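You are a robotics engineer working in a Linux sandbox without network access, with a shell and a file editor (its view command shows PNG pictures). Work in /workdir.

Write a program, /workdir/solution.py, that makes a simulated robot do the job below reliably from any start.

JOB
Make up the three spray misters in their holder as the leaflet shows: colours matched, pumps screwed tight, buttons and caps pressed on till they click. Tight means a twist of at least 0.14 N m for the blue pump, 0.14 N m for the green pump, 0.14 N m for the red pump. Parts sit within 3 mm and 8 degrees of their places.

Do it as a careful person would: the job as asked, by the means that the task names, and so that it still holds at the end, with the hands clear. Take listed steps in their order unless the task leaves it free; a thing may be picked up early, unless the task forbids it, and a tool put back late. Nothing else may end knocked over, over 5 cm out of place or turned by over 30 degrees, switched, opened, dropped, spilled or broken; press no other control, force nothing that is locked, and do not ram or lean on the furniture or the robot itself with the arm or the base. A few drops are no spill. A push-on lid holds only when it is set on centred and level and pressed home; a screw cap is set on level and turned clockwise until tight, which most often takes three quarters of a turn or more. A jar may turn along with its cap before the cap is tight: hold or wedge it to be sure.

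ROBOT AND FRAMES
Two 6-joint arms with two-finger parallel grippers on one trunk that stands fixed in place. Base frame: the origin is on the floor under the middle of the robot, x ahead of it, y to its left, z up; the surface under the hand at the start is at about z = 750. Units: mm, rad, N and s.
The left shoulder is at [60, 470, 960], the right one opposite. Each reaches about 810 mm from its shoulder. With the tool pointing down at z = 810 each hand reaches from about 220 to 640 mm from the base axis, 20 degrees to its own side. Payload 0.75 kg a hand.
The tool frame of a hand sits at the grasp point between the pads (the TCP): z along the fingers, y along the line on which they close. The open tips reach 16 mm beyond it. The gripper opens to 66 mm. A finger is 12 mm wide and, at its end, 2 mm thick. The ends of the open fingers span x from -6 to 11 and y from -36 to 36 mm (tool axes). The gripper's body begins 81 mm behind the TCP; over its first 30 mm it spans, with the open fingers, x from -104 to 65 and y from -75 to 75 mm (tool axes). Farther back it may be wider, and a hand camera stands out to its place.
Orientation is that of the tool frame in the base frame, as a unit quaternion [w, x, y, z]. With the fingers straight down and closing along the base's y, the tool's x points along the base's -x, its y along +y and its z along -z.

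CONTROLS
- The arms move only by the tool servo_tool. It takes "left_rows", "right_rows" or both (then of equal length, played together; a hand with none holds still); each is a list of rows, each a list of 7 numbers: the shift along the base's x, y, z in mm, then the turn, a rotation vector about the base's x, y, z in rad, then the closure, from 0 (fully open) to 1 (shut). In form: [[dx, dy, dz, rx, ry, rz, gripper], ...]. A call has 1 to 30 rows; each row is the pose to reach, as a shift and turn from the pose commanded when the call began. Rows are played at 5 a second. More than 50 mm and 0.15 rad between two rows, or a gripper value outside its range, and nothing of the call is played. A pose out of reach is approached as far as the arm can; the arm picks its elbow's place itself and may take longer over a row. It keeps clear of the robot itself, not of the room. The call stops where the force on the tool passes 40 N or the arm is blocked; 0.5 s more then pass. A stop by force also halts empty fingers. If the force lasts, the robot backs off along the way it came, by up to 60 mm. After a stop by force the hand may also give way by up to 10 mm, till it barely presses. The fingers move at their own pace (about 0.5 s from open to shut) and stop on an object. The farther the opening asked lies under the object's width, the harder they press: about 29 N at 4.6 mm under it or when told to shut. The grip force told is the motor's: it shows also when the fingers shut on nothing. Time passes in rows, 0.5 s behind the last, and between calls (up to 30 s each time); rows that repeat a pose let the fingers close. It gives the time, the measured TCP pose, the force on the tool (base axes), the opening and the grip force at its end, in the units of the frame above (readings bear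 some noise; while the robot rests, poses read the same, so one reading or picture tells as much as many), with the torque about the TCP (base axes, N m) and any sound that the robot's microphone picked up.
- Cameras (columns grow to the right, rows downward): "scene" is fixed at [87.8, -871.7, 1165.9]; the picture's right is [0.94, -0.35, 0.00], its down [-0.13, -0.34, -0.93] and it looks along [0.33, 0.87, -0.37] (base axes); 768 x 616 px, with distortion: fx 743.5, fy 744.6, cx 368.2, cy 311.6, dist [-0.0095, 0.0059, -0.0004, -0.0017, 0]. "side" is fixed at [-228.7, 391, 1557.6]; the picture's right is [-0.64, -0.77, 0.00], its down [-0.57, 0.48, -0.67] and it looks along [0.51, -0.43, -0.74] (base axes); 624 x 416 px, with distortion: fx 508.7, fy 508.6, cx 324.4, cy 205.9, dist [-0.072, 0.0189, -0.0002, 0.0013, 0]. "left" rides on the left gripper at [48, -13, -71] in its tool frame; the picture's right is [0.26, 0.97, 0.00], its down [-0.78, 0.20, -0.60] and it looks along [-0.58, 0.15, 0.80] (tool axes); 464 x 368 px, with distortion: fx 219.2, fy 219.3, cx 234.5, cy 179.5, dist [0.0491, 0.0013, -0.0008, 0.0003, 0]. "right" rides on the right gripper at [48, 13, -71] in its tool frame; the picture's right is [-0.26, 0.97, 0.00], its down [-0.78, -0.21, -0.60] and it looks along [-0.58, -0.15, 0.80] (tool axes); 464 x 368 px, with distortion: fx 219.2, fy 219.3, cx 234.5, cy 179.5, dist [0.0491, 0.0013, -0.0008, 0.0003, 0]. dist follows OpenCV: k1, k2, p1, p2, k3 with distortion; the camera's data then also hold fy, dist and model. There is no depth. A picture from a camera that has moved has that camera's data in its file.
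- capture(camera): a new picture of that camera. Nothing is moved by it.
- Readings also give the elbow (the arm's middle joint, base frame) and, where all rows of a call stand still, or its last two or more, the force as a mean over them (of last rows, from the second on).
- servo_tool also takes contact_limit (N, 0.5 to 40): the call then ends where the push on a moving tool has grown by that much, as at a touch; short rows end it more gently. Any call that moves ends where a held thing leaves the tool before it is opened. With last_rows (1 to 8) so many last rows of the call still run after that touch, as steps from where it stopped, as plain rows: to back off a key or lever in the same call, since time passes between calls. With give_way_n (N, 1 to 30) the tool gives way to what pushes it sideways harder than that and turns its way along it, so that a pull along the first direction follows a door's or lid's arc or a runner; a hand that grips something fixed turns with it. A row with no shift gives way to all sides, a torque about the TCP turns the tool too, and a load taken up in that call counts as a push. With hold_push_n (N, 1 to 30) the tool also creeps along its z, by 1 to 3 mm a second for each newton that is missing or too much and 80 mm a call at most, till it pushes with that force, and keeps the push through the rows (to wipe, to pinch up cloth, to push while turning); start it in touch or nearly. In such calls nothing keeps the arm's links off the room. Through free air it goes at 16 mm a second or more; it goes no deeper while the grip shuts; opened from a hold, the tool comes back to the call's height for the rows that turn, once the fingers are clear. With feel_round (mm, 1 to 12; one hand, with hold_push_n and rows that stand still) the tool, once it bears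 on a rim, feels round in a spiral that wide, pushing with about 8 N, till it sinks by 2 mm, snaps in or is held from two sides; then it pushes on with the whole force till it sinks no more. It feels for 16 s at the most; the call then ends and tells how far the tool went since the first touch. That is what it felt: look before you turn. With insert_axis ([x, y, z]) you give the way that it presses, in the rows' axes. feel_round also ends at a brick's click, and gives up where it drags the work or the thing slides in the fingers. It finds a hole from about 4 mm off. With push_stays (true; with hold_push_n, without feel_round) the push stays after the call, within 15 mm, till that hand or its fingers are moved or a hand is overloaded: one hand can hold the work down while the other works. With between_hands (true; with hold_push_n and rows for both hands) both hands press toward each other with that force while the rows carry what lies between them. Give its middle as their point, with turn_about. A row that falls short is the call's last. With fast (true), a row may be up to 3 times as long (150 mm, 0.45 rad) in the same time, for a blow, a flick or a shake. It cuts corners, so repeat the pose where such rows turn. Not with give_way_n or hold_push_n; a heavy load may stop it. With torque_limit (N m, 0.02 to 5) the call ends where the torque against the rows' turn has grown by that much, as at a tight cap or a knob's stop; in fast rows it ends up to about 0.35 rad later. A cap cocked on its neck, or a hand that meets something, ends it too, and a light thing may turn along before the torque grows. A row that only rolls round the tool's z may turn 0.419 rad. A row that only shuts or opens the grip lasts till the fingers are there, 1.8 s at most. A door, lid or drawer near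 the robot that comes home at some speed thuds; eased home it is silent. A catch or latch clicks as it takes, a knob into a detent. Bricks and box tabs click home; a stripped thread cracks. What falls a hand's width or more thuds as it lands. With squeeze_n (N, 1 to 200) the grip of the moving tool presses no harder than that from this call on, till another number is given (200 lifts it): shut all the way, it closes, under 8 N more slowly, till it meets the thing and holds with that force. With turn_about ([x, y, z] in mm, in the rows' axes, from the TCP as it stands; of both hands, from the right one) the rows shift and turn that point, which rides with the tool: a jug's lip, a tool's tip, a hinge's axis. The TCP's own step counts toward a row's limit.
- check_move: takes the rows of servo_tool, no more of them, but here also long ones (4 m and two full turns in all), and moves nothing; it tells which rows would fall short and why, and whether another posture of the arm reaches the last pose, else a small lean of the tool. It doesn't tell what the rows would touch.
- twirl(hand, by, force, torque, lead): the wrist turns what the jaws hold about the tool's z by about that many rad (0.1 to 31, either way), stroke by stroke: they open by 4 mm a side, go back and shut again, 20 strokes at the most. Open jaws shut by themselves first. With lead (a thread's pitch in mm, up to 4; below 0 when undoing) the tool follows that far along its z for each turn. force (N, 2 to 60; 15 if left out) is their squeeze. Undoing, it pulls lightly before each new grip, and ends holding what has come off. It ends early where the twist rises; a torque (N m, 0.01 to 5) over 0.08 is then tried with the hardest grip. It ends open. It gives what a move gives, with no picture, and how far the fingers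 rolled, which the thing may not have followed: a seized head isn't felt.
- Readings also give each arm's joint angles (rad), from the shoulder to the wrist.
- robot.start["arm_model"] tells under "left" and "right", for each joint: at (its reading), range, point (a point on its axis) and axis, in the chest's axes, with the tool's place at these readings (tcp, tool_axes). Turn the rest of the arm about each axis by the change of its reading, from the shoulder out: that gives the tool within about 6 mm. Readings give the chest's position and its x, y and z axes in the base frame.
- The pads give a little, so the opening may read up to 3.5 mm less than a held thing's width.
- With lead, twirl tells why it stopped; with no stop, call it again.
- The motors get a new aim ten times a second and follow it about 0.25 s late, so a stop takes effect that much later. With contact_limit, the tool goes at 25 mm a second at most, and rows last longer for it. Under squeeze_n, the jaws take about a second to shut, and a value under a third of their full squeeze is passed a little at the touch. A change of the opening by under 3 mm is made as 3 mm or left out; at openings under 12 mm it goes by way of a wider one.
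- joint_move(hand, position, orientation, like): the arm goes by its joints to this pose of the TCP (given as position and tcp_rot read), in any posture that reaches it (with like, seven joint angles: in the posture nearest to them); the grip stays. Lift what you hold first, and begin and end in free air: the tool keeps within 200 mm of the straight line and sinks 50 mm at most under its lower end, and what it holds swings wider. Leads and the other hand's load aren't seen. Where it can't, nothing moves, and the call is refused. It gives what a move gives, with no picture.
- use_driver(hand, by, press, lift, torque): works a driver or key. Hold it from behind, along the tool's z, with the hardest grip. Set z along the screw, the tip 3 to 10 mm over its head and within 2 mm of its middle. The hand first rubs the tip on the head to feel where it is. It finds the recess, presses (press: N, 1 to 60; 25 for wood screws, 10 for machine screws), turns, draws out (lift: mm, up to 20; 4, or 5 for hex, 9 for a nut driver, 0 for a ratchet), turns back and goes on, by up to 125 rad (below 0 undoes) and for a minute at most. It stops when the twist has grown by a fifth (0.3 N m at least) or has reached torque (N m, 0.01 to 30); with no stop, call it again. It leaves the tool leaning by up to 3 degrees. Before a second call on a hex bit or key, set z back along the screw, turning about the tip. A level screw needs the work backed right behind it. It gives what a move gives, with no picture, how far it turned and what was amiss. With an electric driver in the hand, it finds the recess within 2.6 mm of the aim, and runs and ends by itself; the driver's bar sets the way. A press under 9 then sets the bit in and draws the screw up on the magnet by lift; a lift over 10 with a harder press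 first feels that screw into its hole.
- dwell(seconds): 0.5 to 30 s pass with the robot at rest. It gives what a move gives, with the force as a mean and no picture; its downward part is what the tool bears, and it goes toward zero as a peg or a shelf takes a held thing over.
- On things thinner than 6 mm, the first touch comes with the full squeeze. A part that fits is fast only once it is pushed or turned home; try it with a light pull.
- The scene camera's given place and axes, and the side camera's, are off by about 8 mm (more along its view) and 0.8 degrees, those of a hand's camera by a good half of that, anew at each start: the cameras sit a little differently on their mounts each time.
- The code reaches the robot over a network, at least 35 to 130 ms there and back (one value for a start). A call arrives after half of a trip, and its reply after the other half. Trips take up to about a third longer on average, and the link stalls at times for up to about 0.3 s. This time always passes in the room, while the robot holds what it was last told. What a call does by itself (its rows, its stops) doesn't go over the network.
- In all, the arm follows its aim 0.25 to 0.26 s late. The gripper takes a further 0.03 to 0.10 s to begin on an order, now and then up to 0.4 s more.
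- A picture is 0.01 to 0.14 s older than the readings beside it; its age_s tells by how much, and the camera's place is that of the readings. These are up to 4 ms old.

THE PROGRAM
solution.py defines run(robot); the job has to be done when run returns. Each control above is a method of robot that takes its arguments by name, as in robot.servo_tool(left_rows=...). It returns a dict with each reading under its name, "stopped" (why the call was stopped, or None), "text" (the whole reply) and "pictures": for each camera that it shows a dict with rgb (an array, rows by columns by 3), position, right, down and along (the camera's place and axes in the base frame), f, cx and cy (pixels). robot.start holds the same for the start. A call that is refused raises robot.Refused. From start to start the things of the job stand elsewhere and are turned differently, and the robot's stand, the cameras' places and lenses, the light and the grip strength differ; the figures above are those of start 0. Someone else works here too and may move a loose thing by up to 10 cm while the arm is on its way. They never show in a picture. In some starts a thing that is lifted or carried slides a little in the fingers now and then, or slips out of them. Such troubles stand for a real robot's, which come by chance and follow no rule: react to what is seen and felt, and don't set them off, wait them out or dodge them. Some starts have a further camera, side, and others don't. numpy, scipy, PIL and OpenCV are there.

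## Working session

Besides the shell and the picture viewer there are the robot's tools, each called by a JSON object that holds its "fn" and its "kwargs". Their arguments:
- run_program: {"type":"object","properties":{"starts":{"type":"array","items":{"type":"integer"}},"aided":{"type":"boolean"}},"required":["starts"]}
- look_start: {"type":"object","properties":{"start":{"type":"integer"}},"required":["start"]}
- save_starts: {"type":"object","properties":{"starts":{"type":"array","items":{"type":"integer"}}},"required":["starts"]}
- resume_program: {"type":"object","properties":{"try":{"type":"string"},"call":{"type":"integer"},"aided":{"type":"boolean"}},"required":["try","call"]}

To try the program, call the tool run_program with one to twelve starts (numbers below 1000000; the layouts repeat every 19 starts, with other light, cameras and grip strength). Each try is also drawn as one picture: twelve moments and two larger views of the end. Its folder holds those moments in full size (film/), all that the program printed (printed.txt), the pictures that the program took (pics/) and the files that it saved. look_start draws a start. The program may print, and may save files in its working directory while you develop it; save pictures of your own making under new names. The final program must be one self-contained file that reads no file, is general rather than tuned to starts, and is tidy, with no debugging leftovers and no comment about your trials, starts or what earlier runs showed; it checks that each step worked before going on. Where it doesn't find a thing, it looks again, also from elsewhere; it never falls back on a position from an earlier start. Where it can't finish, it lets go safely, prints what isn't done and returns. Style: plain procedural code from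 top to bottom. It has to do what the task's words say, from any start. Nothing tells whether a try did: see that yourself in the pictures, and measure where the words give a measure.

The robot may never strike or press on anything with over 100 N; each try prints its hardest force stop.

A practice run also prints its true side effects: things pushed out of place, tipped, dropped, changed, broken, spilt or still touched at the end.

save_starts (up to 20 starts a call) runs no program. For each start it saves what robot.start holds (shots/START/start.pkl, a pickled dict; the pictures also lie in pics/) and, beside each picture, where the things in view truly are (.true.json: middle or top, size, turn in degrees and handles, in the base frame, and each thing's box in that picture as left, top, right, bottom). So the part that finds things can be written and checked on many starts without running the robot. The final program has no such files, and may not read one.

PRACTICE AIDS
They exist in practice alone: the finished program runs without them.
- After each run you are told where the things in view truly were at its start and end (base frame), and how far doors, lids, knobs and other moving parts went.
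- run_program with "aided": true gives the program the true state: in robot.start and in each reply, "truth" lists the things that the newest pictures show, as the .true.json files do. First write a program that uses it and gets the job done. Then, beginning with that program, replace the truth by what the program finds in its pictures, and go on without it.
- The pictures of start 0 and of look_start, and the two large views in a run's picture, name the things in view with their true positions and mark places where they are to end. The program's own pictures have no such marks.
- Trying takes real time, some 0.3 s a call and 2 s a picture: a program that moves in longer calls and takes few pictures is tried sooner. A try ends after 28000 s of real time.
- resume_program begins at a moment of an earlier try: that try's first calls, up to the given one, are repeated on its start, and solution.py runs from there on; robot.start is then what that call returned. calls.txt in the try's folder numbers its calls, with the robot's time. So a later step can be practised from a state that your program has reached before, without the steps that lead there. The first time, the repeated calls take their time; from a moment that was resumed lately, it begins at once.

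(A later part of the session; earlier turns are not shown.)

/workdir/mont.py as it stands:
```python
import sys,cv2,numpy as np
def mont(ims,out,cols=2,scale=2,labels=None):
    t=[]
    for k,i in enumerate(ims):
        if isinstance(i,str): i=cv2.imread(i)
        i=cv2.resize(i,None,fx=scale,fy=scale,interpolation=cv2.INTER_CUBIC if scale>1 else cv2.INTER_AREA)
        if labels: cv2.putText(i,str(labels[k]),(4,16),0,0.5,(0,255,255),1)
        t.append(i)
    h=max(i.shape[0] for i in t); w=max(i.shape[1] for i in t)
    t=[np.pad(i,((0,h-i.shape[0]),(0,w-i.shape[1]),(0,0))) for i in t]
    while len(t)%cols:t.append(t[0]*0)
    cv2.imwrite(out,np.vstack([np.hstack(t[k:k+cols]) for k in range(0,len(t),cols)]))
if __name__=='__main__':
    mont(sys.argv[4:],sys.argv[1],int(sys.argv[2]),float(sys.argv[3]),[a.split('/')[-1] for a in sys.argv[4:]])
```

{"fn": "run_program", "kwargs": {"starts": [136,137,138,139,140,141,142,143,146,147,149,151]}}

```text
start 136: the program ran to its end; ended at 2216 s after 1950 calls; force stops 0; side effects: none; picture: runs/043_start136/film.png
truly, at the start (base frame, mm): bottle holder middle [486.0, -103.0, 767.0], turned 35.0 degrees; blue bottle middle [567.0, 187.0, 814.0], turned -77.0 degrees; blue neck ring middle [461.0, 255.0, 758.0], turned -85.0 degrees; dip tube middle [603.0, -323.0, 818.0], turned -94.0 degrees; green bottle middle [555.0, 338.0, 814.0], turned -91.0 degrees; green neck ring middle [467.0, 185.0, 758.0], turned -85.0 degrees; dip tube middle [599.0, -382.0, 818.0], turned -94.0 degrees; red bottle middle [561.0, 263.0, 814.0], turned -82.0 degrees; red neck ring middle [455.0, 324.0, 758.0], turned -85.0 degrees; dip tube middle [595.0, -442.0, 818.0], turned -94.0 degrees; blue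 pump middle [549.0, -309.0, 772.0], turned -94.0 degrees; spray button middle [501.0, -305.0, 761.0], turned -94.0 degrees; dust cap middle [456.0, -324.0, 769.0], turned -94.0 degrees; green pump middle [539.0, -448.0, 772.0], turned -94.0 degrees; spray button middle [497.0, -365.0, 761.0], turned -94.0 degrees; dust cap middle [451.0, -384.0, 769.0], turned -94.0 degrees
truly, at the end (base frame, mm): bottle holder middle [479.0, -97.0, 767.0], turned 41.0 degrees; blue bottle middle [400.0, -159.0, 822.0], turned -139.0 degrees; blue neck ring middle [401.0, -159.0, 860.0], turned -170.0 degrees; dip tube middle [549.0, -27.0, 827.0], turned -83.0 degrees; green bottle middle [474.0, -93.0, 822.0], turned -139.0 degrees; green neck ring middle [474.0, -93.0, 860.0], turned -150.0 degrees; dip tube middle [474.0, -93.0, 827.0], turned -67.0 degrees; red bottle middle [550.0, -27.0, 822.0], turned -139.0 degrees; red neck ring middle [549.0, -27.0, 860.0], turned -177.0 degrees; dip tube middle [400.0, -159.0, 827.0], turned -95.0 degrees; blue pump middle [400.0, -159.0, 886.0], turned -81.0 degrees; spray button middle [550.0, -27.0, 905.0], turned -103.0 degrees; dust cap middle [550.0, -27.0, 902.0], turned -99.0 degrees; green pump middle [474.0, -93.0, 886.0], turned -93.0 degrees; spray button middle [474.0, -93.0, 905.0], turned -93.0 degrees; dust cap middle [474.0, -93.0, 902.0], turned -104.0 degrees
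The three misters are made up.

start 137: the program ran to its end; ended at 1696 s after 1376 calls; force stops 0; side effects: none; picture: runs/043_start137/film.png
truly, at the start (base frame, mm): bottle holder middle [382.0, -30.0, 767.0], turned 150.0 degrees; blue bottle middle [449.0, 184.0, 814.0], turned -80.0 degrees; blue neck ring middle [346.0, 255.0, 758.0], turned -88.0 degrees; dip tube middle [485.0, -271.0, 818.0], turned -94.0 degrees; green bottle middle [442.0, 336.0, 814.0], turned -94.0 degrees; green neck ring middle [349.0, 186.0, 758.0], turned -88.0 degrees; dip tube middle [481.0, -331.0, 818.0], turned -94.0 degrees; red bottle middle [445.0, 260.0, 814.0], turned -85.0 degrees; red neck ring middle [343.0, 325.0, 758.0], turned -88.0 degrees; dip tube middle [477.0, -391.0, 818.0], turned -94.0 degrees; blue pump middle [430.0, -258.0, 772.0], turned -94.0 degrees; spray button middle [382.0, -255.0, 761.0], turned -94.0 degrees; dust cap middle [337.0, -274.0, 769.0], turned -94.0 degrees; green pump middle [422.0, -398.0, 772.0], turned -94.0 degrees; spray button middle [379.0, -315.0, 761.0], turned -94.0 degrees; dust cap middle [333.0, -334.0, 769.0], turned -94.0 degrees
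truly, at the end (base frame, mm): bottle holder middle [360.0, -51.0, 767.0], turned 138.0 degrees; blue bottle middle [432.0, -122.0, 822.0], turned -43.0 degrees; blue neck ring middle [432.0, -122.0, 860.0], turned -124.0 degrees; dip tube middle [282.0, 12.0, 827.0], turned -92.0 degrees; green bottle middle [357.0, -55.0, 822.0], turned 137.0 degrees; green neck ring middle [358.0, -56.0, 860.0], turned -104.0 degrees; dip tube middle [431.0, -122.0, 827.0], turned -78.0 degrees; red bottle middle [282.0, 12.0, 822.0], turned -43.0 degrees; red neck ring middle [282.0, 12.0, 860.0], turned -133.0 degrees; dip tube middle [357.0, -55.0, 827.0], turned -52.0 degrees; blue pump middle [432.0, -122.0, 886.0], turned -51.0 degrees; spray button middle [282.0, 12.0, 905.0], turned -73.0 degrees; dust cap middle [282.0, 12.0, 902.0], turned -65.0 degrees; green pump middle [357.0, -55.0, 886.0], turned -45.0 degrees; spray button middle [432.0, -122.0, 905.0], turned -86.0 degrees; dust cap middle [432.0, -122.0, 902.0], turned -80.0 degrees
The three misters are made up.

start 138: the program ran to its end; ended at 1479 s after 1262 calls; force stops 0; side effects: none; picture: runs/043_start138/film.png
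truly, at the start (base frame, mm): bottle holder middle [336.0, -64.0, 767.0], turned -128.0 degrees; blue bottle middle [424.0, 176.0, 814.0], turned -84.0 degrees; blue neck ring middle [326.0, 255.0, 758.0], turned -92.0 degrees; dip tube middle [432.0, -377.0, 818.0], turned -87.0 degrees; green bottle middle [428.0, 328.0, 814.0], turned -98.0 degrees; green neck ring middle [324.0, 185.0, 758.0], turned -92.0 degrees; dip tube middle [435.0, -437.0, 818.0], turned -87.0 degrees; red bottle middle [426.0, 252.0, 814.0], turned -89.0 degrees; red neck ring middle [328.0, 325.0, 758.0], turned -92.0 degrees; dip tube middle [438.0, -497.0, 818.0], turned -87.0 degrees; blue pump middle [377.0, -370.0, 772.0], turned -87.0 degrees; spray button middle [329.0, -372.0, 761.0], turned -87.0 degrees; dust cap middle [286.0, -396.0, 769.0], turned -87.0 degrees; green pump middle [383.0, -510.0, 772.0], turned -87.0 degrees; spray button middle [332.0, -432.0, 761.0], turned -87.0 degrees; dust cap middle [289.0, -456.0, 769.0], turned -87.0 degrees
truly, at the end (base frame, mm): bottle holder middle [308.0, -54.0, 767.0], turned -117.0 degrees; blue bottle middle [358.0, 33.0, 822.0], turned -119.0 degrees; blue neck ring middle [358.0, 33.0, 860.0], turned -115.0 degrees; dip tube middle [267.0, -145.0, 827.0], turned -41.0 degrees; green bottle middle [313.0, -56.0, 822.0], turned -117.0 degrees; green neck ring middle [313.0, -55.0, 860.0], turned -105.0 degrees; dip tube middle [312.0, -55.0, 827.0], turned -38.0 degrees; red bottle middle [267.0, -145.0, 822.0], turned -117.0 degrees; red neck ring middle [267.0, -145.0, 860.0], turned -137.0 degrees; dip tube middle [358.0, 33.0, 827.0], turned -24.0 degrees; blue pump middle [358.0, 33.0, 886.0], turned -49.0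 degrees; spray button middle [267.0, -145.0, 905.0], turned -53.0 degrees; dust cap middle [358.0, 33.0, 902.0], turned -50.0 degrees; green pump middle [313.0, -56.0, 886.0], turned -38.0 degrees; spray button middle [313.0, -56.0, 905.0], turned -38.0 degrees; dust cap middle [313.0, -56.0, 902.0], turned -38.0 degrees
The three misters are made up.

start 139: the program ran to its end; ended at 1576 s after 1305 calls; force stops 0; side effects: none; picture: runs/043_start139/film.png
truly, at the start (base frame, mm): bottle holder middle [396.0, -73.0, 767.0], turned -102.0 degrees; blue bottle middle [472.0, 176.0, 814.0], turned -85.0 degrees; blue neck ring middle [376.0, 257.0, 758.0], turned -93.0 degrees; dip tube middle [483.0, -372.0, 818.0], turned -95.0 degrees; green bottle middle [480.0, 328.0, 814.0], turned -99.0 degrees; green neck ring middle [373.0, 187.0, 758.0], turned -93.0 degrees; dip tube middle [477.0, -432.0, 818.0], turned -95.0 degrees; red bottle middle [476.0, 252.0, 814.0], turned -90.0 degrees; red neck ring middle [380.0, 327.0, 758.0], turned -93.0 degrees; dip tube middle [472.0, -491.0, 818.0], turned -95.0 degrees; blue pump middle [429.0, -357.0, 772.0], turned -95.0 degrees; spray button middle [381.0, -353.0, 761.0], turned -95.0 degrees; dust cap middle [335.0, -371.0, 769.0], turned -95.0 degrees; green pump middle [416.0, -496.0, 772.0], turned -95.0 degrees; spray button middle [376.0, -412.0, 761.0], turned -95.0 degrees; dust cap middle [330.0, -430.0, 769.0], turned -95.0 degrees
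truly, at the end (base frame, mm): bottle holder middle [400.0, -72.0, 767.0], turned -94.0 degrees; blue bottle middle [412.0, 28.0, 822.0], turned -94.0 degrees; blue neck ring middle [411.0, 27.0, 860.0], turned -119.0 degrees; dip tube middle [411.0, 28.0, 827.0], turned -57.0 degrees; green bottle middle [405.0, -72.0, 822.0], turned -94.0 degrees; green neck ring middle [405.0, -71.0, 860.0], turned -117.0 degrees; dip tube middle [404.0, -71.0, 827.0], turned -58.0 degrees; red bottle middle [398.0, -172.0, 822.0], turned -94.0 degrees; red neck ring middle [397.0, -172.0, 860.0], turned -160.0 degrees; dip tube middle [398.0, -172.0, 827.0], turned -55.0 degrees; blue pump middle [412.0, 28.0, 886.0], turned -33.0 degrees; spray button middle [412.0, 28.0, 905.0], turned -54.0 degrees; dust cap middle [398.0, -172.0, 902.0], turned -72.0 degrees; green pump middle [405.0, -72.0, 886.0], turned -39.0 degrees; spray button middle [405.0, -72.0, 905.0], turned -42.0 degrees; dust cap middle [412.0, 28.0, 902.0], turned -47.0 degrees
The three misters are made up.

start 140: the program ran to its end; ended at 1739 s after 1521 calls; force stops 0; side effects: none; picture: runs/043_start140/film.png
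truly, at the start (base frame, mm): bottle holder middle [454.0, -107.0, 767.0], turned -84.0 degrees; blue bottle middle [524.0, 126.0, 814.0], turned -84.0 degrees; blue neck ring middle [427.0, 206.0, 758.0], turned -92.0 degrees; dip tube middle [532.0, -390.0, 818.0], turned -93.0 degrees; green bottle middle [530.0, 278.0, 814.0], turned -98.0 degrees; green neck ring middle [424.0, 136.0, 758.0], turned -92.0 degrees; dip tube middle [529.0, -450.0, 818.0], turned -93.0 degrees; red bottle middle [527.0, 202.0, 814.0], turned -89.0 degrees; red neck ring middle [430.0, 276.0, 758.0], turned -92.0 degrees; dip tube middle [525.0, -510.0, 818.0], turned -93.0 degrees; blue pump middle [478.0, -377.0, 772.0], turned -93.0 degrees; spray button middle [430.0, -374.0, 761.0], turned -93.0 degrees; dust cap middle [385.0, -394.0, 769.0], turned -93.0 degrees; green pump middle [470.0, -517.0, 772.0], turned -93.0 degrees; spray button middle [427.0, -434.0, 761.0], turned -93.0 degrees; dust cap middle [381.0, -453.0, 769.0], turned -93.0 degrees
truly, at the end (base frame, mm): bottle holder middle [427.0, -109.0, 767.0], turned -86.0 degrees; blue bottle middle [424.0, -9.0, 822.0], turned -86.0 degrees; blue neck ring middle [423.0, -10.0, 860.0], turned -122.0 degrees; dip tube middle [423.0, -10.0, 827.0], turned -67.0 degrees; green bottle middle [431.0, -109.0, 822.0], turned -86.0 degrees; green neck ring middle [431.0, -109.0, 860.0], turned -122.0 degrees; dip tube middle [430.0, -109.0, 827.0], turned -63.0 degrees; red bottle middle [438.0, -208.0, 822.0], turned -86.0 degrees; red neck ring middle [437.0, -209.0, 860.0], turned -165.0 degrees; dip tube middle [437.0, -209.0, 827.0], turned -62.0 degrees; blue pump middle [424.0, -9.0, 886.0], turned -33.0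 degrees; spray button middle [424.0, -9.0, 905.0], turned -50.0 degrees; dust cap middle [424.0, -9.0, 902.0], turned -64.0 degrees; green pump middle [431.0, -109.0, 886.0], turned -37.0 degrees; spray button middle [431.0, -109.0, 905.0], turned -50.0 degrees; dust cap middle [431.0, -109.0, 902.0], turned -53.0 degrees
The three misters are made up.

start 141: the program ran to its end; ended at 2341 s after 1954 calls; force stops 0; side effects: none; picture: runs/043_start141/film.png
truly, at the start (base frame, mm): bottle holder middle [489.0, 45.0, 767.0], turned -8.0 degrees; blue bottle middle [549.0, 298.0, 814.0], turned -80.0 degrees; blue neck ring middle [446.0, 370.0, 758.0], turned -88.0 degrees; dip tube middle [585.0, -195.0, 818.0], turned -86.0 degrees; green bottle middle [543.0, 450.0, 814.0], turned -94.0 degrees; green neck ring middle [449.0, 300.0, 758.0], turned -88.0 degrees; dip tube middle [589.0, -255.0, 818.0], turned -86.0 degrees; red bottle middle [546.0, 374.0, 814.0], turned -85.0 degrees; red neck ring middle [444.0, 440.0, 758.0], turned -88.0 degrees; dip tube middle [594.0, -315.0, 818.0], turned -86.0 degrees; blue pump middle [529.0, -190.0, 772.0], turned -86.0 degrees; spray button middle [481.0, -193.0, 761.0], turned -86.0 degrees; dust cap middle [439.0, -218.0, 769.0], turned -86.0 degrees; green pump middle [539.0, -329.0, 772.0], turned -86.0 degrees; spray button middle [486.0, -253.0, 761.0], turned -86.0 degrees; dust cap middle [443.0, -278.0, 769.0], turned -86.0 degrees
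truly, at the end (base frame, mm): bottle holder middle [483.0, 36.0, 767.0], turned -14.0 degrees; blue bottle middle [387.0, 64.0, 822.0], turned -13.0 degrees; blue neck ring middle [388.0, 64.0, 860.0], turned -47.0 degrees; dip tube middle [387.0, 64.0, 827.0], turned 18.0 degrees; green bottle middle [484.0, 41.0, 822.0], turned -15.0 degrees; green neck ring middle [484.0, 40.0, 860.0], turned -50.0 degrees; dip tube middle [580.0, 16.0, 827.0], turned 5.0 degrees; red bottle middle [581.0, 17.0, 822.0], turned -14.0 degrees; red neck ring middle [580.0, 16.0, 860.0], turned -81.0 degrees; dip tube middle [484.0, 41.0, 827.0], turned 18.0 degrees; blue pump middle [387.0, 64.0, 886.0], turned 44.0 degrees; spray button middle [387.0, 64.0, 905.0], turned 15.0 degrees; dust cap middle [387.0, 64.0, 902.0], turned 56.0 degrees; green pump middle [484.0, 41.0, 886.0], turned 31.0 degrees; spray button middle [484.0, 41.0, 905.0], turned 41.0 degrees; dust cap middle [484.0, 41.0, 902.0], turned 28.0 degrees
green ring: it has been moved
The three misters are made up.

start 142: the program ran to its end; ended at 1507 s after 1252 calls; force stops 0; side effects: none; picture: runs/043_start142/film.png
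truly, at the start (base frame, mm): bottle holder middle [343.0, -5.0, 767.0], turned -131.0 degrees; blue bottle middle [420.0, 267.0, 814.0], turned -80.0 degrees; blue neck ring middle [317.0, 339.0, 758.0], turned -88.0 degrees; dip tube middle [426.0, -231.0, 818.0], turned -87.0 degrees; green bottle middle [414.0, 419.0, 814.0], turned -94.0 degrees; green neck ring middle [320.0, 269.0, 758.0], turned -88.0 degrees; dip tube middle [429.0, -291.0, 818.0], turned -87.0 degrees; red bottle middle [417.0, 343.0, 814.0], turned -85.0 degrees; red neck ring middle [314.0, 409.0, 758.0], turned -88.0 degrees; dip tube middle [432.0, -351.0, 818.0], turned -87.0 degrees; blue pump middle [370.0, -224.0, 772.0], turned -87.0 degrees; spray button middle [322.0, -227.0, 761.0], turned -87.0 degrees; dust cap middle [280.0, -251.0, 769.0], turned -87.0 degrees; green pump middle [378.0, -364.0, 772.0], turned -87.0 degrees; spray button middle [326.0, -287.0, 761.0], turned -87.0 degrees; dust cap middle [283.0, -311.0, 769.0], turned -87.0 degrees
truly, at the end (base frame, mm): bottle holder middle [330.0, -16.0, 767.0], turned -131.0 degrees; blue bottle middle [400.0, 55.0, 822.0], turned -131.0 degrees; blue neck ring middle [400.0, 55.0, 860.0], turned -120.0 degrees; dip tube middle [333.0, -20.0, 827.0], turned -61.0 degrees; green bottle middle [333.0, -19.0, 822.0], turned -131.0 degrees; green neck ring middle [334.0, -20.0, 860.0], turned -110.0 degrees; dip tube middle [400.0, 56.0, 827.0], turned -56.0 degrees; red bottle middle [267.0, -95.0, 822.0], turned -132.0 degrees; red neck ring middle [267.0, -96.0, 860.0], turned -142.0 degrees; dip tube middle [267.0, -96.0, 827.0], turned -45.0 degrees; blue pump middle [400.0, 55.0, 886.0], turned -36.0 degrees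; spray button middle [267.0, -95.0, 905.0], turned -75.0 degrees; dust cap middle [400.0, 55.0, 902.0], turned -86.0 degrees; green pump middle [333.0, -19.0, 886.0], turned -36.0 degrees; spray button middle [400.0, 55.0, 905.0], turned -82.0 degrees; dust cap middle [333.0, -19.0, 902.0], turned -80.0 degrees
The three misters are made up.

start 143: the program ran to its end; ended at 1496 s after 1260 calls; force stops 0; side effects: none; picture: runs/043_start143/film.png
truly, at the start (base frame, mm): bottle holder middle [295.0, -125.0, 767.0], turned -81.0 degrees; blue bottle middle [355.0, 109.0, 814.0], turned -82.0 degrees; blue neck ring middle [255.0, 185.0, 758.0], turned -90.0 degrees; dip tube middle [397.0, -429.0, 818.0], turned -91.0 degrees; green bottle middle [355.0, 261.0, 814.0], turned -96.0 degrees; green neck ring middle [255.0, 115.0, 758.0], turned -90.0 degrees; dip tube middle [396.0, -489.0, 818.0], turned -91.0 degrees; red bottle middle [355.0, 185.0, 814.0], turned -87.0 degrees; red neck ring middle [255.0, 255.0, 758.0], turned -90.0 degrees; dip tube middle [396.0, -549.0, 818.0], turned -91.0 degrees; blue pump middle [342.0, -418.0, 772.0], turned -91.0 degrees; spray button middle [294.0, -418.0, 761.0], turned -91.0 degrees; dust cap middle [250.0, -439.0, 769.0], turned -91.0 degrees; green pump middle [341.0, -558.0, 772.0], turned -91.0 degrees; spray button middle [293.0, -478.0, 761.0], turned -91.0 degrees; dust cap middle [249.0, -499.0, 769.0], turned -91.0 degrees
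truly, at the end (base frame, mm): bottle holder middle [295.0, -125.0, 767.0], turned -81.0 degrees; blue bottle middle [285.0, -25.0, 822.0], turned -83.0 degrees; blue neck ring middle [285.0, -26.0, 860.0], turned -111.0 degrees; dip tube middle [285.0, -26.0, 827.0], turned -56.0 degrees; green bottle middle [300.0, -123.0, 822.0], turned -82.0 degrees; green neck ring middle [300.0, -123.0, 860.0], turned -128.0 degrees; dip tube middle [301.0, -123.0, 827.0], turned -30.0 degrees; red bottle middle [315.0, -223.0, 822.0], turned -82.0 degrees; red neck ring middle [315.0, -223.0, 860.0], turned -134.0 degrees; dip tube middle [315.0, -222.0, 827.0], turned -28.0 degrees; blue pump middle [285.0, -25.0, 886.0], turned -17.0 degrees; spray button middle [315.0, -223.0, 905.0], turned -42.0 degrees; dust cap middle [285.0, -25.0, 902.0], turned -38.0 degrees; green pump middle [300.0, -123.0, 886.0], turned -28.0 degrees; spray button middle [285.0, -25.0, 905.0], turned -34.0 degrees; dust cap middle [300.0, -123.0, 902.0], turned -22.0 degrees
red ring: it is not where it was
The three misters are made up.

start 146: the program ran to its end; ended at 1801 s after 1481 calls; force stops 0; side effects: none; picture: runs/043_start146/film.png
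truly, at the start (base frame, mm): bottle holder middle [474.0, 96.0, 767.0], turned -105.0 degrees; blue bottle middle [533.0, 335.0, 814.0], turned -82.0 degrees; blue neck ring middle [434.0, 412.0, 758.0], turned -90.0 degrees; dip tube middle [525.0, -174.0, 818.0], turned -88.0 degrees; green bottle middle [534.0, 487.0, 814.0], turned -96.0 degrees; green neck ring middle [433.0, 342.0, 758.0], turned -90.0 degrees; dip tube middle [527.0, -234.0, 818.0], turned -88.0 degrees; red bottle middle [534.0, 411.0, 814.0], turned -87.0 degrees; red neck ring middle [434.0, 482.0, 758.0], turned -90.0 degrees; dip tube middle [529.0, -294.0, 818.0], turned -88.0 degrees; blue pump middle [469.0, -166.0, 772.0], turned -88.0 degrees; spray button middle [421.0, -168.0, 761.0], turned -88.0 degrees; dust cap middle [378.0, -191.0, 769.0], turned -88.0 degrees; green pump middle [474.0, -306.0, 772.0], turned -88.0 degrees; spray button middle [423.0, -228.0, 761.0], turned -88.0 degrees; dust cap middle [380.0, -251.0, 769.0], turned -88.0 degrees
truly, at the end (base frame, mm): bottle holder middle [464.0, 90.0, 767.0], turned -99.0 degrees; blue bottle middle [484.0, 187.0, 822.0], turned -99.0 degrees; blue neck ring middle [484.0, 187.0, 860.0], turned -110.0 degrees; dip tube middle [484.0, 187.0, 827.0], turned -45.0 degrees; green bottle middle [468.0, 89.0, 822.0], turned -99.0 degrees; green neck ring middle [468.0, 88.0, 860.0], turned -100.0 degrees; dip tube middle [468.0, 88.0, 827.0], turned -39.0 degrees; red bottle middle [452.0, -9.0, 822.0], turned -99.0 degrees; red neck ring middle [452.0, -8.0, 860.0], turned -132.0 degrees; dip tube middle [452.0, -9.0, 827.0], turned -36.0 degrees; blue pump middle [484.0, 187.0, 886.0], turned -9.0 degrees; spray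 button middle [484.0, 187.0, 905.0], turned -48.0 degrees; dust cap middle [468.0, 89.0, 902.0], turned -51.0 degrees; green pump middle [468.0, 89.0, 886.0], turned -33.0 degrees; spray button middle [468.0, 89.0, 905.0], turned -39.0 degrees; dust cap middle [484.0, 187.0, 902.0], turned -52.0 degrees
The three misters are made up.

start 147: the program ran to its end; ended at 1676 s after 1461 calls; force stops 0; side effects: none; picture: runs/043_start147/film.png
truly, at the start (base frame, mm): bottle holder middle [409.0, -101.0, 767.0], turned -101.0 degrees; blue bottle middle [446.0, 120.0, 814.0], turned -82.0 degrees; blue neck ring middle [347.0, 196.0, 758.0], turned -90.0 degrees; dip tube middle [472.0, -391.0, 818.0], turned -84.0 degrees; green bottle middle [447.0, 272.0, 814.0], turned -96.0 degrees; green neck ring middle [346.0, 126.0, 758.0], turned -90.0 degrees; dip tube middle [478.0, -450.0, 818.0], turned -84.0 degrees; red bottle middle [447.0, 196.0, 814.0], turned -87.0 degrees; red neck ring middle [347.0, 266.0, 758.0], turned -90.0 degrees; dip tube middle [485.0, -510.0, 818.0], turned -84.0 degrees; blue pump middle [416.0, -387.0, 772.0], turned -84.0 degrees; spray button middle [368.0, -392.0, 761.0], turned -84.0 degrees; dust cap middle [327.0, -419.0, 769.0], turned -84.0 degrees; green pump middle [431.0, -526.0, 772.0], turned -84.0 degrees; spray button middle [375.0, -452.0, 761.0], turned -84.0 degrees; dust cap middle [334.0, -478.0, 769.0], turned -84.0 degrees
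truly, at the end (base frame, mm): bottle holder middle [407.0, -130.0, 767.0], turned -97.0 degrees; blue bottle middle [423.0, -32.0, 822.0], turned -97.0 degrees; blue neck ring middle [422.0, -32.0, 860.0], turned -110.0 degrees; dip tube middle [422.0, -31.0, 827.0], turned -50.0 degrees; green bottle middle [412.0, -131.0, 822.0], turned -97.0 degrees; green neck ring middle [411.0, -131.0, 860.0], turned -100.0 degrees; dip tube middle [411.0, -131.0, 827.0], turned -45.0 degrees; red bottle middle [400.0, -229.0, 822.0], turned -97.0 degrees; red neck ring middle [400.0, -229.0, 860.0], turned -135.0 degrees; dip tube middle [400.0, -229.0, 827.0], turned -32.0 degrees; blue pump middle [423.0, -32.0, 886.0], turned -50.0 degrees; spray button middle [423.0, -32.0, 905.0], turned -35.0 degrees; dust cap middle [423.0, -32.0, 902.0], turned -39.0 degrees; green pump middle [412.0, -131.0, 886.0], turned -42.0 degrees; spray button middle [412.0, -131.0, 905.0], turned -49.0 degrees; dust cap middle [412.0, -131.0, 902.0], turned -32.0 degrees
blue ring: it has been moved
The three misters are made up.

start 149: the program ran to its end; ended at 1672 s after 1367 calls; force stops 0; side effects: none; picture: runs/043_start149/film.png
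truly, at the start (base frame, mm): bottle holder middle [345.0, -39.0, 767.0], turned -142.0 degrees; blue bottle middle [399.0, 179.0, 814.0], turned -84.0 degrees; blue neck ring middle [302.0, 259.0, 758.0], turned -92.0 degrees; dip tube middle [424.0, -331.0, 818.0], turned -82.0 degrees; green bottle middle [405.0, 331.0, 814.0], turned -98.0 degrees; green neck ring middle [299.0, 189.0, 758.0], turned -92.0 degrees; dip tube middle [432.0, -390.0, 818.0], turned -82.0 degrees; red bottle middle [402.0, 255.0, 814.0], turned -89.0 degrees; red neck ring middle [305.0, 329.0, 758.0], turned -92.0 degrees; dip tube middle [440.0, -450.0, 818.0], turned -82.0 degrees; blue pump middle [368.0, -328.0, 772.0], turned -82.0 degrees; spray button middle [321.0, -334.0, 761.0], turned -82.0 degrees; dust cap middle [280.0, -362.0, 769.0], turned -82.0 degrees; green pump middle [387.0, -467.0, 772.0], turned -82.0 degrees; spray button middle [329.0, -394.0, 761.0], turned -82.0 degrees; dust cap middle [288.0, -421.0, 769.0], turned -82.0 degrees
truly, at the end (base frame, mm): bottle holder middle [331.0, -52.0, 767.0], turned -137.0 degrees; blue bottle middle [407.0, 13.0, 822.0], turned -137.0 degrees; blue neck ring middle [406.0, 13.0, 860.0], turned -100.0 degrees; dip tube middle [406.0, 14.0, 827.0], turned -59.0 degrees; green bottle middle [335.0, -55.0, 822.0], turned 42.0 degrees; green neck ring middle [335.0, -55.0, 860.0], turned -120.0 degrees; dip tube middle [335.0, -55.0, 827.0], turned -53.0 degrees; red bottle middle [261.0, -123.0, 822.0], turned -137.0 degrees; red neck ring middle [262.0, -124.0, 860.0], turned -147.0 degrees; dip tube middle [261.0, -123.0, 827.0], turned -29.0 degrees; blue pump middle [407.0, 13.0, 886.0], turned -58.0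 degrees; spray button middle [261.0, -123.0, 905.0], turned -53.0 degrees; dust cap middle [407.0, 13.0, 902.0], turned -48.0 degrees; green pump middle [335.0, -55.0, 886.0], turned -23.0 degrees; spray button middle [335.0, -55.0, 905.0], turned -37.0 degrees; dust cap middle [335.0, -55.0, 902.0], turned -40.0 degrees
The three misters are made up.

start 151: the program ran to its end; ended at 1637 s after 1418 calls; force stops 0; side effects: none; picture: runs/043_start151/film.png
truly, at the start (base frame, mm): bottle holder middle [360.0, 7.0, 767.0], turned -127.0 degrees; blue bottle middle [416.0, 263.0, 814.0], turned -84.0 degrees; blue neck ring middle [319.0, 341.0, 758.0], turned -92.0 degrees; dip tube middle [438.0, -241.0, 818.0], turned -91.0 degrees; green bottle middle [421.0, 415.0, 814.0], turned -98.0 degrees; green neck ring middle [317.0, 272.0, 758.0], turned -92.0 degrees; dip tube middle [437.0, -301.0, 818.0], turned -91.0 degrees; red bottle middle [419.0, 339.0, 814.0], turned -89.0 degrees; red neck ring middle [321.0, 411.0, 758.0], turned -92.0 degrees; dip tube middle [436.0, -361.0, 818.0], turned -91.0 degrees; blue pump middle [383.0, -230.0, 772.0], turned -91.0 degrees; spray button middle [335.0, -229.0, 761.0], turned -91.0 degrees; dust cap middle [290.0, -250.0, 769.0], turned -91.0 degrees; green pump middle [380.0, -370.0, 772.0], turned -91.0 degrees; spray button middle [334.0, -289.0, 761.0], turned -91.0 degrees; dust cap middle [289.0, -310.0, 769.0], turned -91.0 degrees
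truly, at the end (base frame, mm): bottle holder middle [342.0, 19.0, 767.0], turned -122.0 degrees; blue bottle middle [399.0, 100.0, 822.0], turned -122.0 degrees; blue neck ring middle [399.0, 99.0, 860.0], turned -112.0 degrees; dip tube middle [399.0, 99.0, 827.0], turned -79.0 degrees; green bottle middle [346.0, 16.0, 822.0], turned -122.0 degrees; green neck ring middle [345.0, 17.0, 860.0], turned -106.0 degrees; dip tube middle [346.0, 16.0, 827.0], turned -46.0 degrees; red bottle middle [294.0, -69.0, 822.0], turned -122.0 degrees; red neck ring middle [294.0, -69.0, 860.0], turned -141.0 degrees; dip tube middle [294.0, -69.0, 827.0], turned -53.0 degrees; blue pump middle [399.0, 100.0, 886.0], turned -50.0 degrees; spray button middle [294.0, -69.0, 905.0], turned -58.0 degrees; dust cap middle [294.0, -69.0, 902.0], turned -72.0 degrees; green pump middle [346.0, 16.0, 886.0], turned -49.0 degrees; spray button middle [399.0, 100.0, 905.0], turned -62.0 degrees; dust cap middle [399.0, 100.0, 902.0], turned -66.0 degrees
blue cap: the arm has fallen short
The three misters are made up.
```

```bash
cd /workdir; ls runs/043_start136 runs/043_start136/film; ls runs/043_start136/pics | tail -5; python -c "
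from PIL import Image; print(Image.open('runs/043_start136/film.png').size)"; cat runs/043_start151/printed.txt; tail -5 runs/043_start136/calls.txt | cut -c1-200
```

```text
runs/043_start136:
calls.txt
film
film.png
pics
printed.txt
solution.py

runs/043_start136/film:
00_0s.png
01_51s.png
02_121s.png
03_188s.png
04_359s.png
05_545s.png
06_749s.png
07_923s.png
08_1260s.png
09_1550s.png
10_2015s.png
11_2216s.png
977_right.png
982_right.json
982_right.png
998_right.json
998_right.png
(1280, 1000)
blue cap: the arm has fallen short
The three misters are made up.
1946 2209.5 s capture
1947 2211.6 s servo_tool
1948 2211.6 s capture
1949 2212.7 s servo_tool
1950 2215.7 s servo_tool
```

View /workdir/runs/043_start136/film.png

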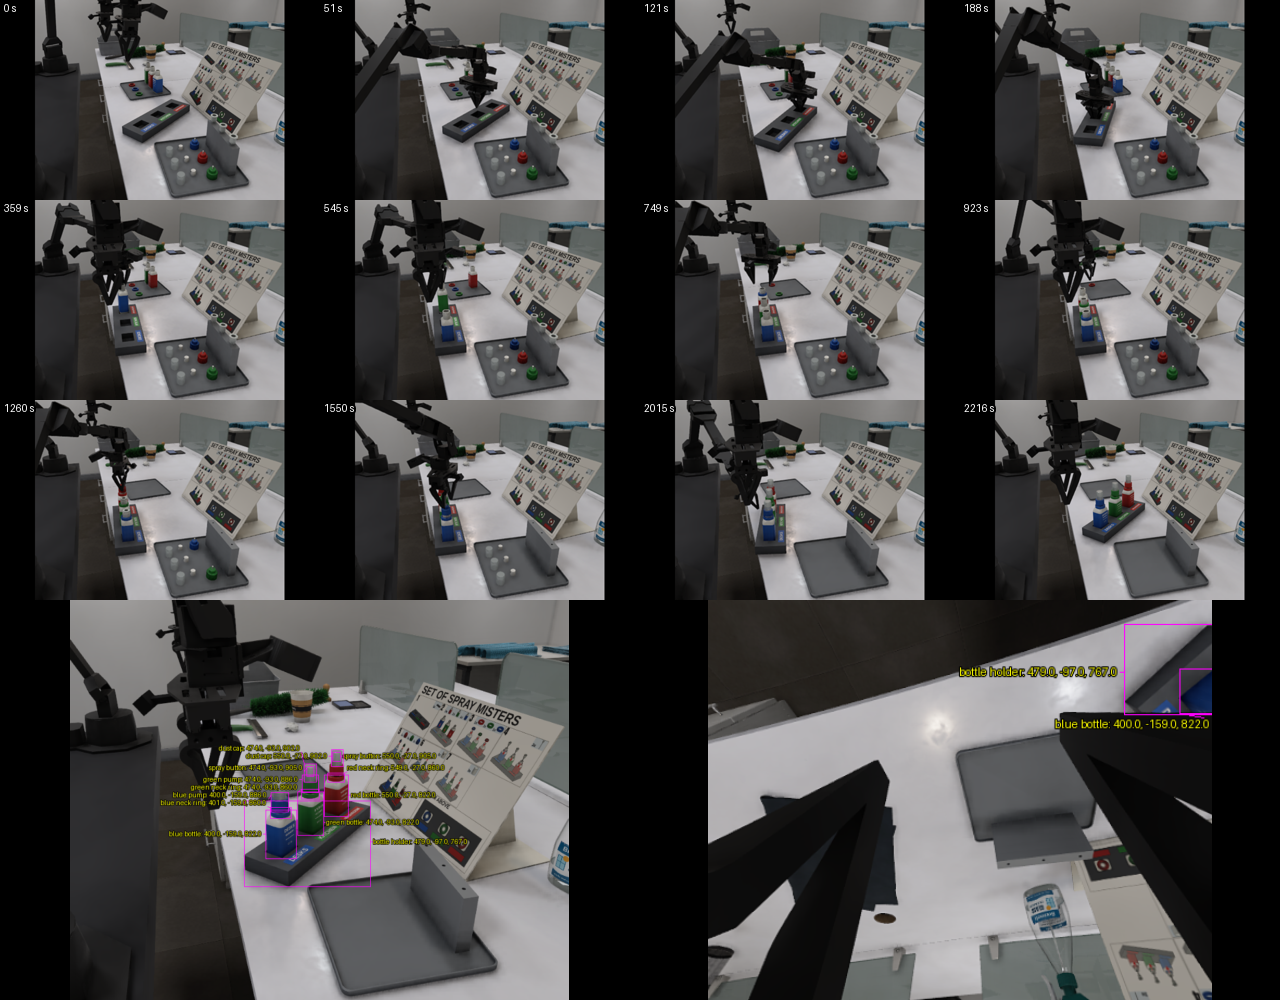

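```bash
cd /workdir; cat > /tmp/ends.py <<'EOF'
import glob,cv2,json,numpy as np,sys
sys.path.insert(0,'/workdir')
from mont import mont
H={136:(479,-97),137:(360,-51),138:(308,-54),139:(400,-72),140:(427,-109),141:(483,36),142:(330,-16),143:(295,-125),146:(464,90),147:(407,-130),149:(331,-52),151:(342,19)}
ims=[]
for s,(x,y) in H.items():
    d=f'runs/043_start{s}'; im=cv2.imread(sorted(glob.glob(d+'/film/*.png'))[-1])
    j=json.load(open(d+'/pics/000_scene.json'))
    p=np.array([x,y,845.])-j['position']; k=im.shape[1]/768
    u=(j['f']*(p@j['right'])/(p@j['along'])+j['cx'])*k; v=(j['f']*(p@j['down'])/(p@j['along'])+j['cy'])*k
    c=cv2.getRectSubPix(im,(int(230*k),int(220*k)),(float(u),float(v)))
    ims.append(cv2.resize((255*(c/255)**.75).astype('uint8'),(414,396),interpolation=cv2.INTER_CUBIC))
mont(ims,'v/ends043.png',4,1,[str(s) for s in H])
EOF
python /tmp/ends.py
```

```text
(no output)
```

View /workdir/v/ends043.png

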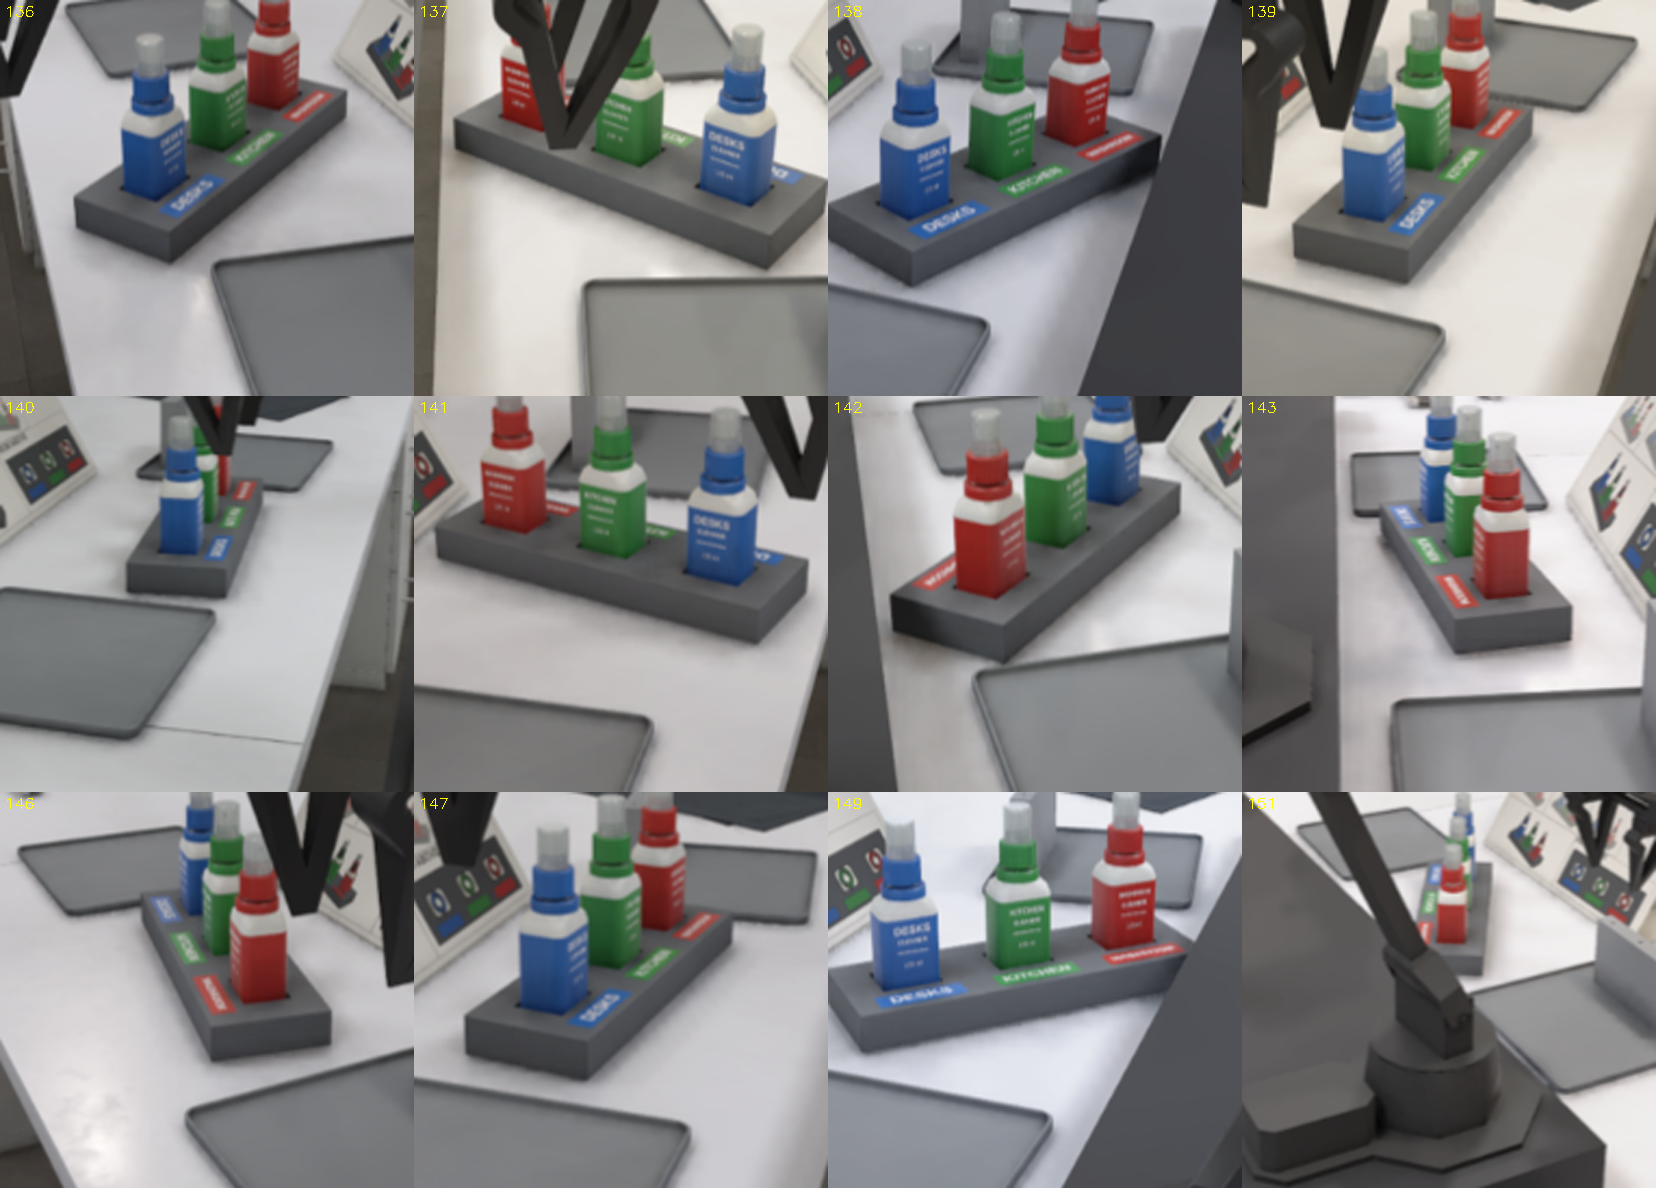

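```bash
cd /workdir; sed -i 's/845\.\]/880.]/; s/int(230\*k),int(220\*k)/int(240*k),int(200*k)/; s/(414,396)/(420,350)/' /tmp/ends.py; python /tmp/ends.py; cat > /tmp/ends2.py <<'EOF'
import glob,cv2,json,numpy as np,sys,os
sys.path.insert(0,'/workdir')
from mont import mont
ims=[];names=[]
for s in (137,140,146,151):
    fs=sorted((f for f in glob.glob(f'runs/043_start{s}/pics/*.png') if not os.path.basename(f).startswith('000')),key=lambda f:int(os.path.basename(f).split('_')[0]))
    for f in fs[-4:]:
        ims.append(cv2.resize((255*(cv2.imread(f)/255)**.75).astype('uint8'),None,fx=.9,fy=.9,interpolation=cv2.INTER_AREA)); names.append(f'{s} {os.path.basename(f)[:-4]}')
mont(ims,'v/m.png',4,1,names)
EOF
python /tmp/ends2.py
python - <<'EOF'
import numpy as np
# start: holder at start, holder at end, blue/green/red bottle at end (x, y, turn)
D={136:[(486,-103,35),(479,-97,41),(400,-159,-139),(474,-93,-139),(550,-27,-139)],
137:[(382,-30,150),(360,-51,138),(432,-122,-43),(357,-55,137),(282,12,-43)],
138:[(336,-64,-128),(308,-54,-117),(358,33,-119),(313,-56,-117),(267,-145,-117)],
139:[(396,-73,-102),(400,-72,-94),(412,28,-94),(405,-72,-94),(398,-172,-94)],
140:[(454,-107,-84),(427,-109,-86),(424,-9,-86),(431,-109,-86),(438,-208,-86)],
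141:[(489,45,-8),(483,36,-14),(387,64,-13),(484,41,-15),(581,17,-14)],
142:[(343,-5,-131),(330,-16,-131),(400,55,-131),(333,-19,-131),(267,-95,-132)],
143:[(295,-125,-81),(295,-125,-81),(285,-25,-83),(300,-123,-82),(315,-223,-82)],
146:[(474,96,-105),(464,90,-99),(484,187,-99),(468,89,-99),(452,-9,-99)],
147:[(409,-101,-101),(407,-130,-97),(423,-32,-97),(412,-131,-97),(400,-229,-97)],
149:[(345,-39,-142),(331,-52,-137),(407,13,-137),(335,-55,42),(261,-123,-137)],
151:[(360,7,-127),(342,19,-122),(399,100,-122),(346,16,-122),(294,-69,-122)]}
for s,r in D.items():
    r=np.array(r,float);a=np.radians(r[1,2]);R=np.array([[np.cos(a),-np.sin(a)],[np.sin(a),np.cos(a)]])
    off=[np.linalg.norm(r[1,:2]+R@[x,5]-b[:2]) for x,b in zip((-100,0,100),r[2:])]
    print(s,'holder off',round(np.linalg.norm((r[1]-r[0])[:2])),'mm',abs(r[1,2]-r[0,2]),'deg; bottles off pocket',np.round(off,1),'turn',np.abs((r[2:,2]-r[1,2]+90)%180-90))
EOF
```

```text
136 holder off 9 mm 6.0 deg; bottles off pocket [0.3 1.7 1.3] turn [0. 0. 0.]
137 holder off 30 mm 12.0 deg; bottles off pocket [1.1 0.4 0.4] turn [1. 1. 1.]
138 holder off 30 mm 11.0 deg; bottles off pocket [0.2 0.6 0.4] turn [2. 0. 0.]
139 holder off 4 mm 8.0 deg; bottles off pocket [0.6 0.3 0.1] turn [0. 0. 0.]
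140 holder off 27 mm 2.0 deg; bottles off pocket [1. 1. 1.] turn [0. 0. 0.]
141 holder off 11 mm 6.0 deg; bottles off pocket [1.1 0.3 0.4] turn [1. 1. 0.]
142 holder off 17 mm 0.0 deg; bottles off pocket [1.3 0.8 1.2] turn [0. 0. 1.]
143 holder off 0 mm 0.0 deg; bottles off pocket [0.8 1.2 0.6] turn [2. 1. 1.]
146 holder off 12 mm 6.0 deg; bottles off pocket [1.1 1.  1.4] turn [0. 0. 0.]
147 holder off 29 mm 4.0 deg; bottles off pocket [1.3 0.4 0.9] turn [0. 0. 0.]
149 holder off 19 mm 5.0 deg; bottles off pocket [0.7 0.9 0.9] turn [0. 1. 0.]
151 holder off 22 mm 5.0 deg; bottles off pocket [1.2 0.4 0.9] turn [0. 0. 0.]
```

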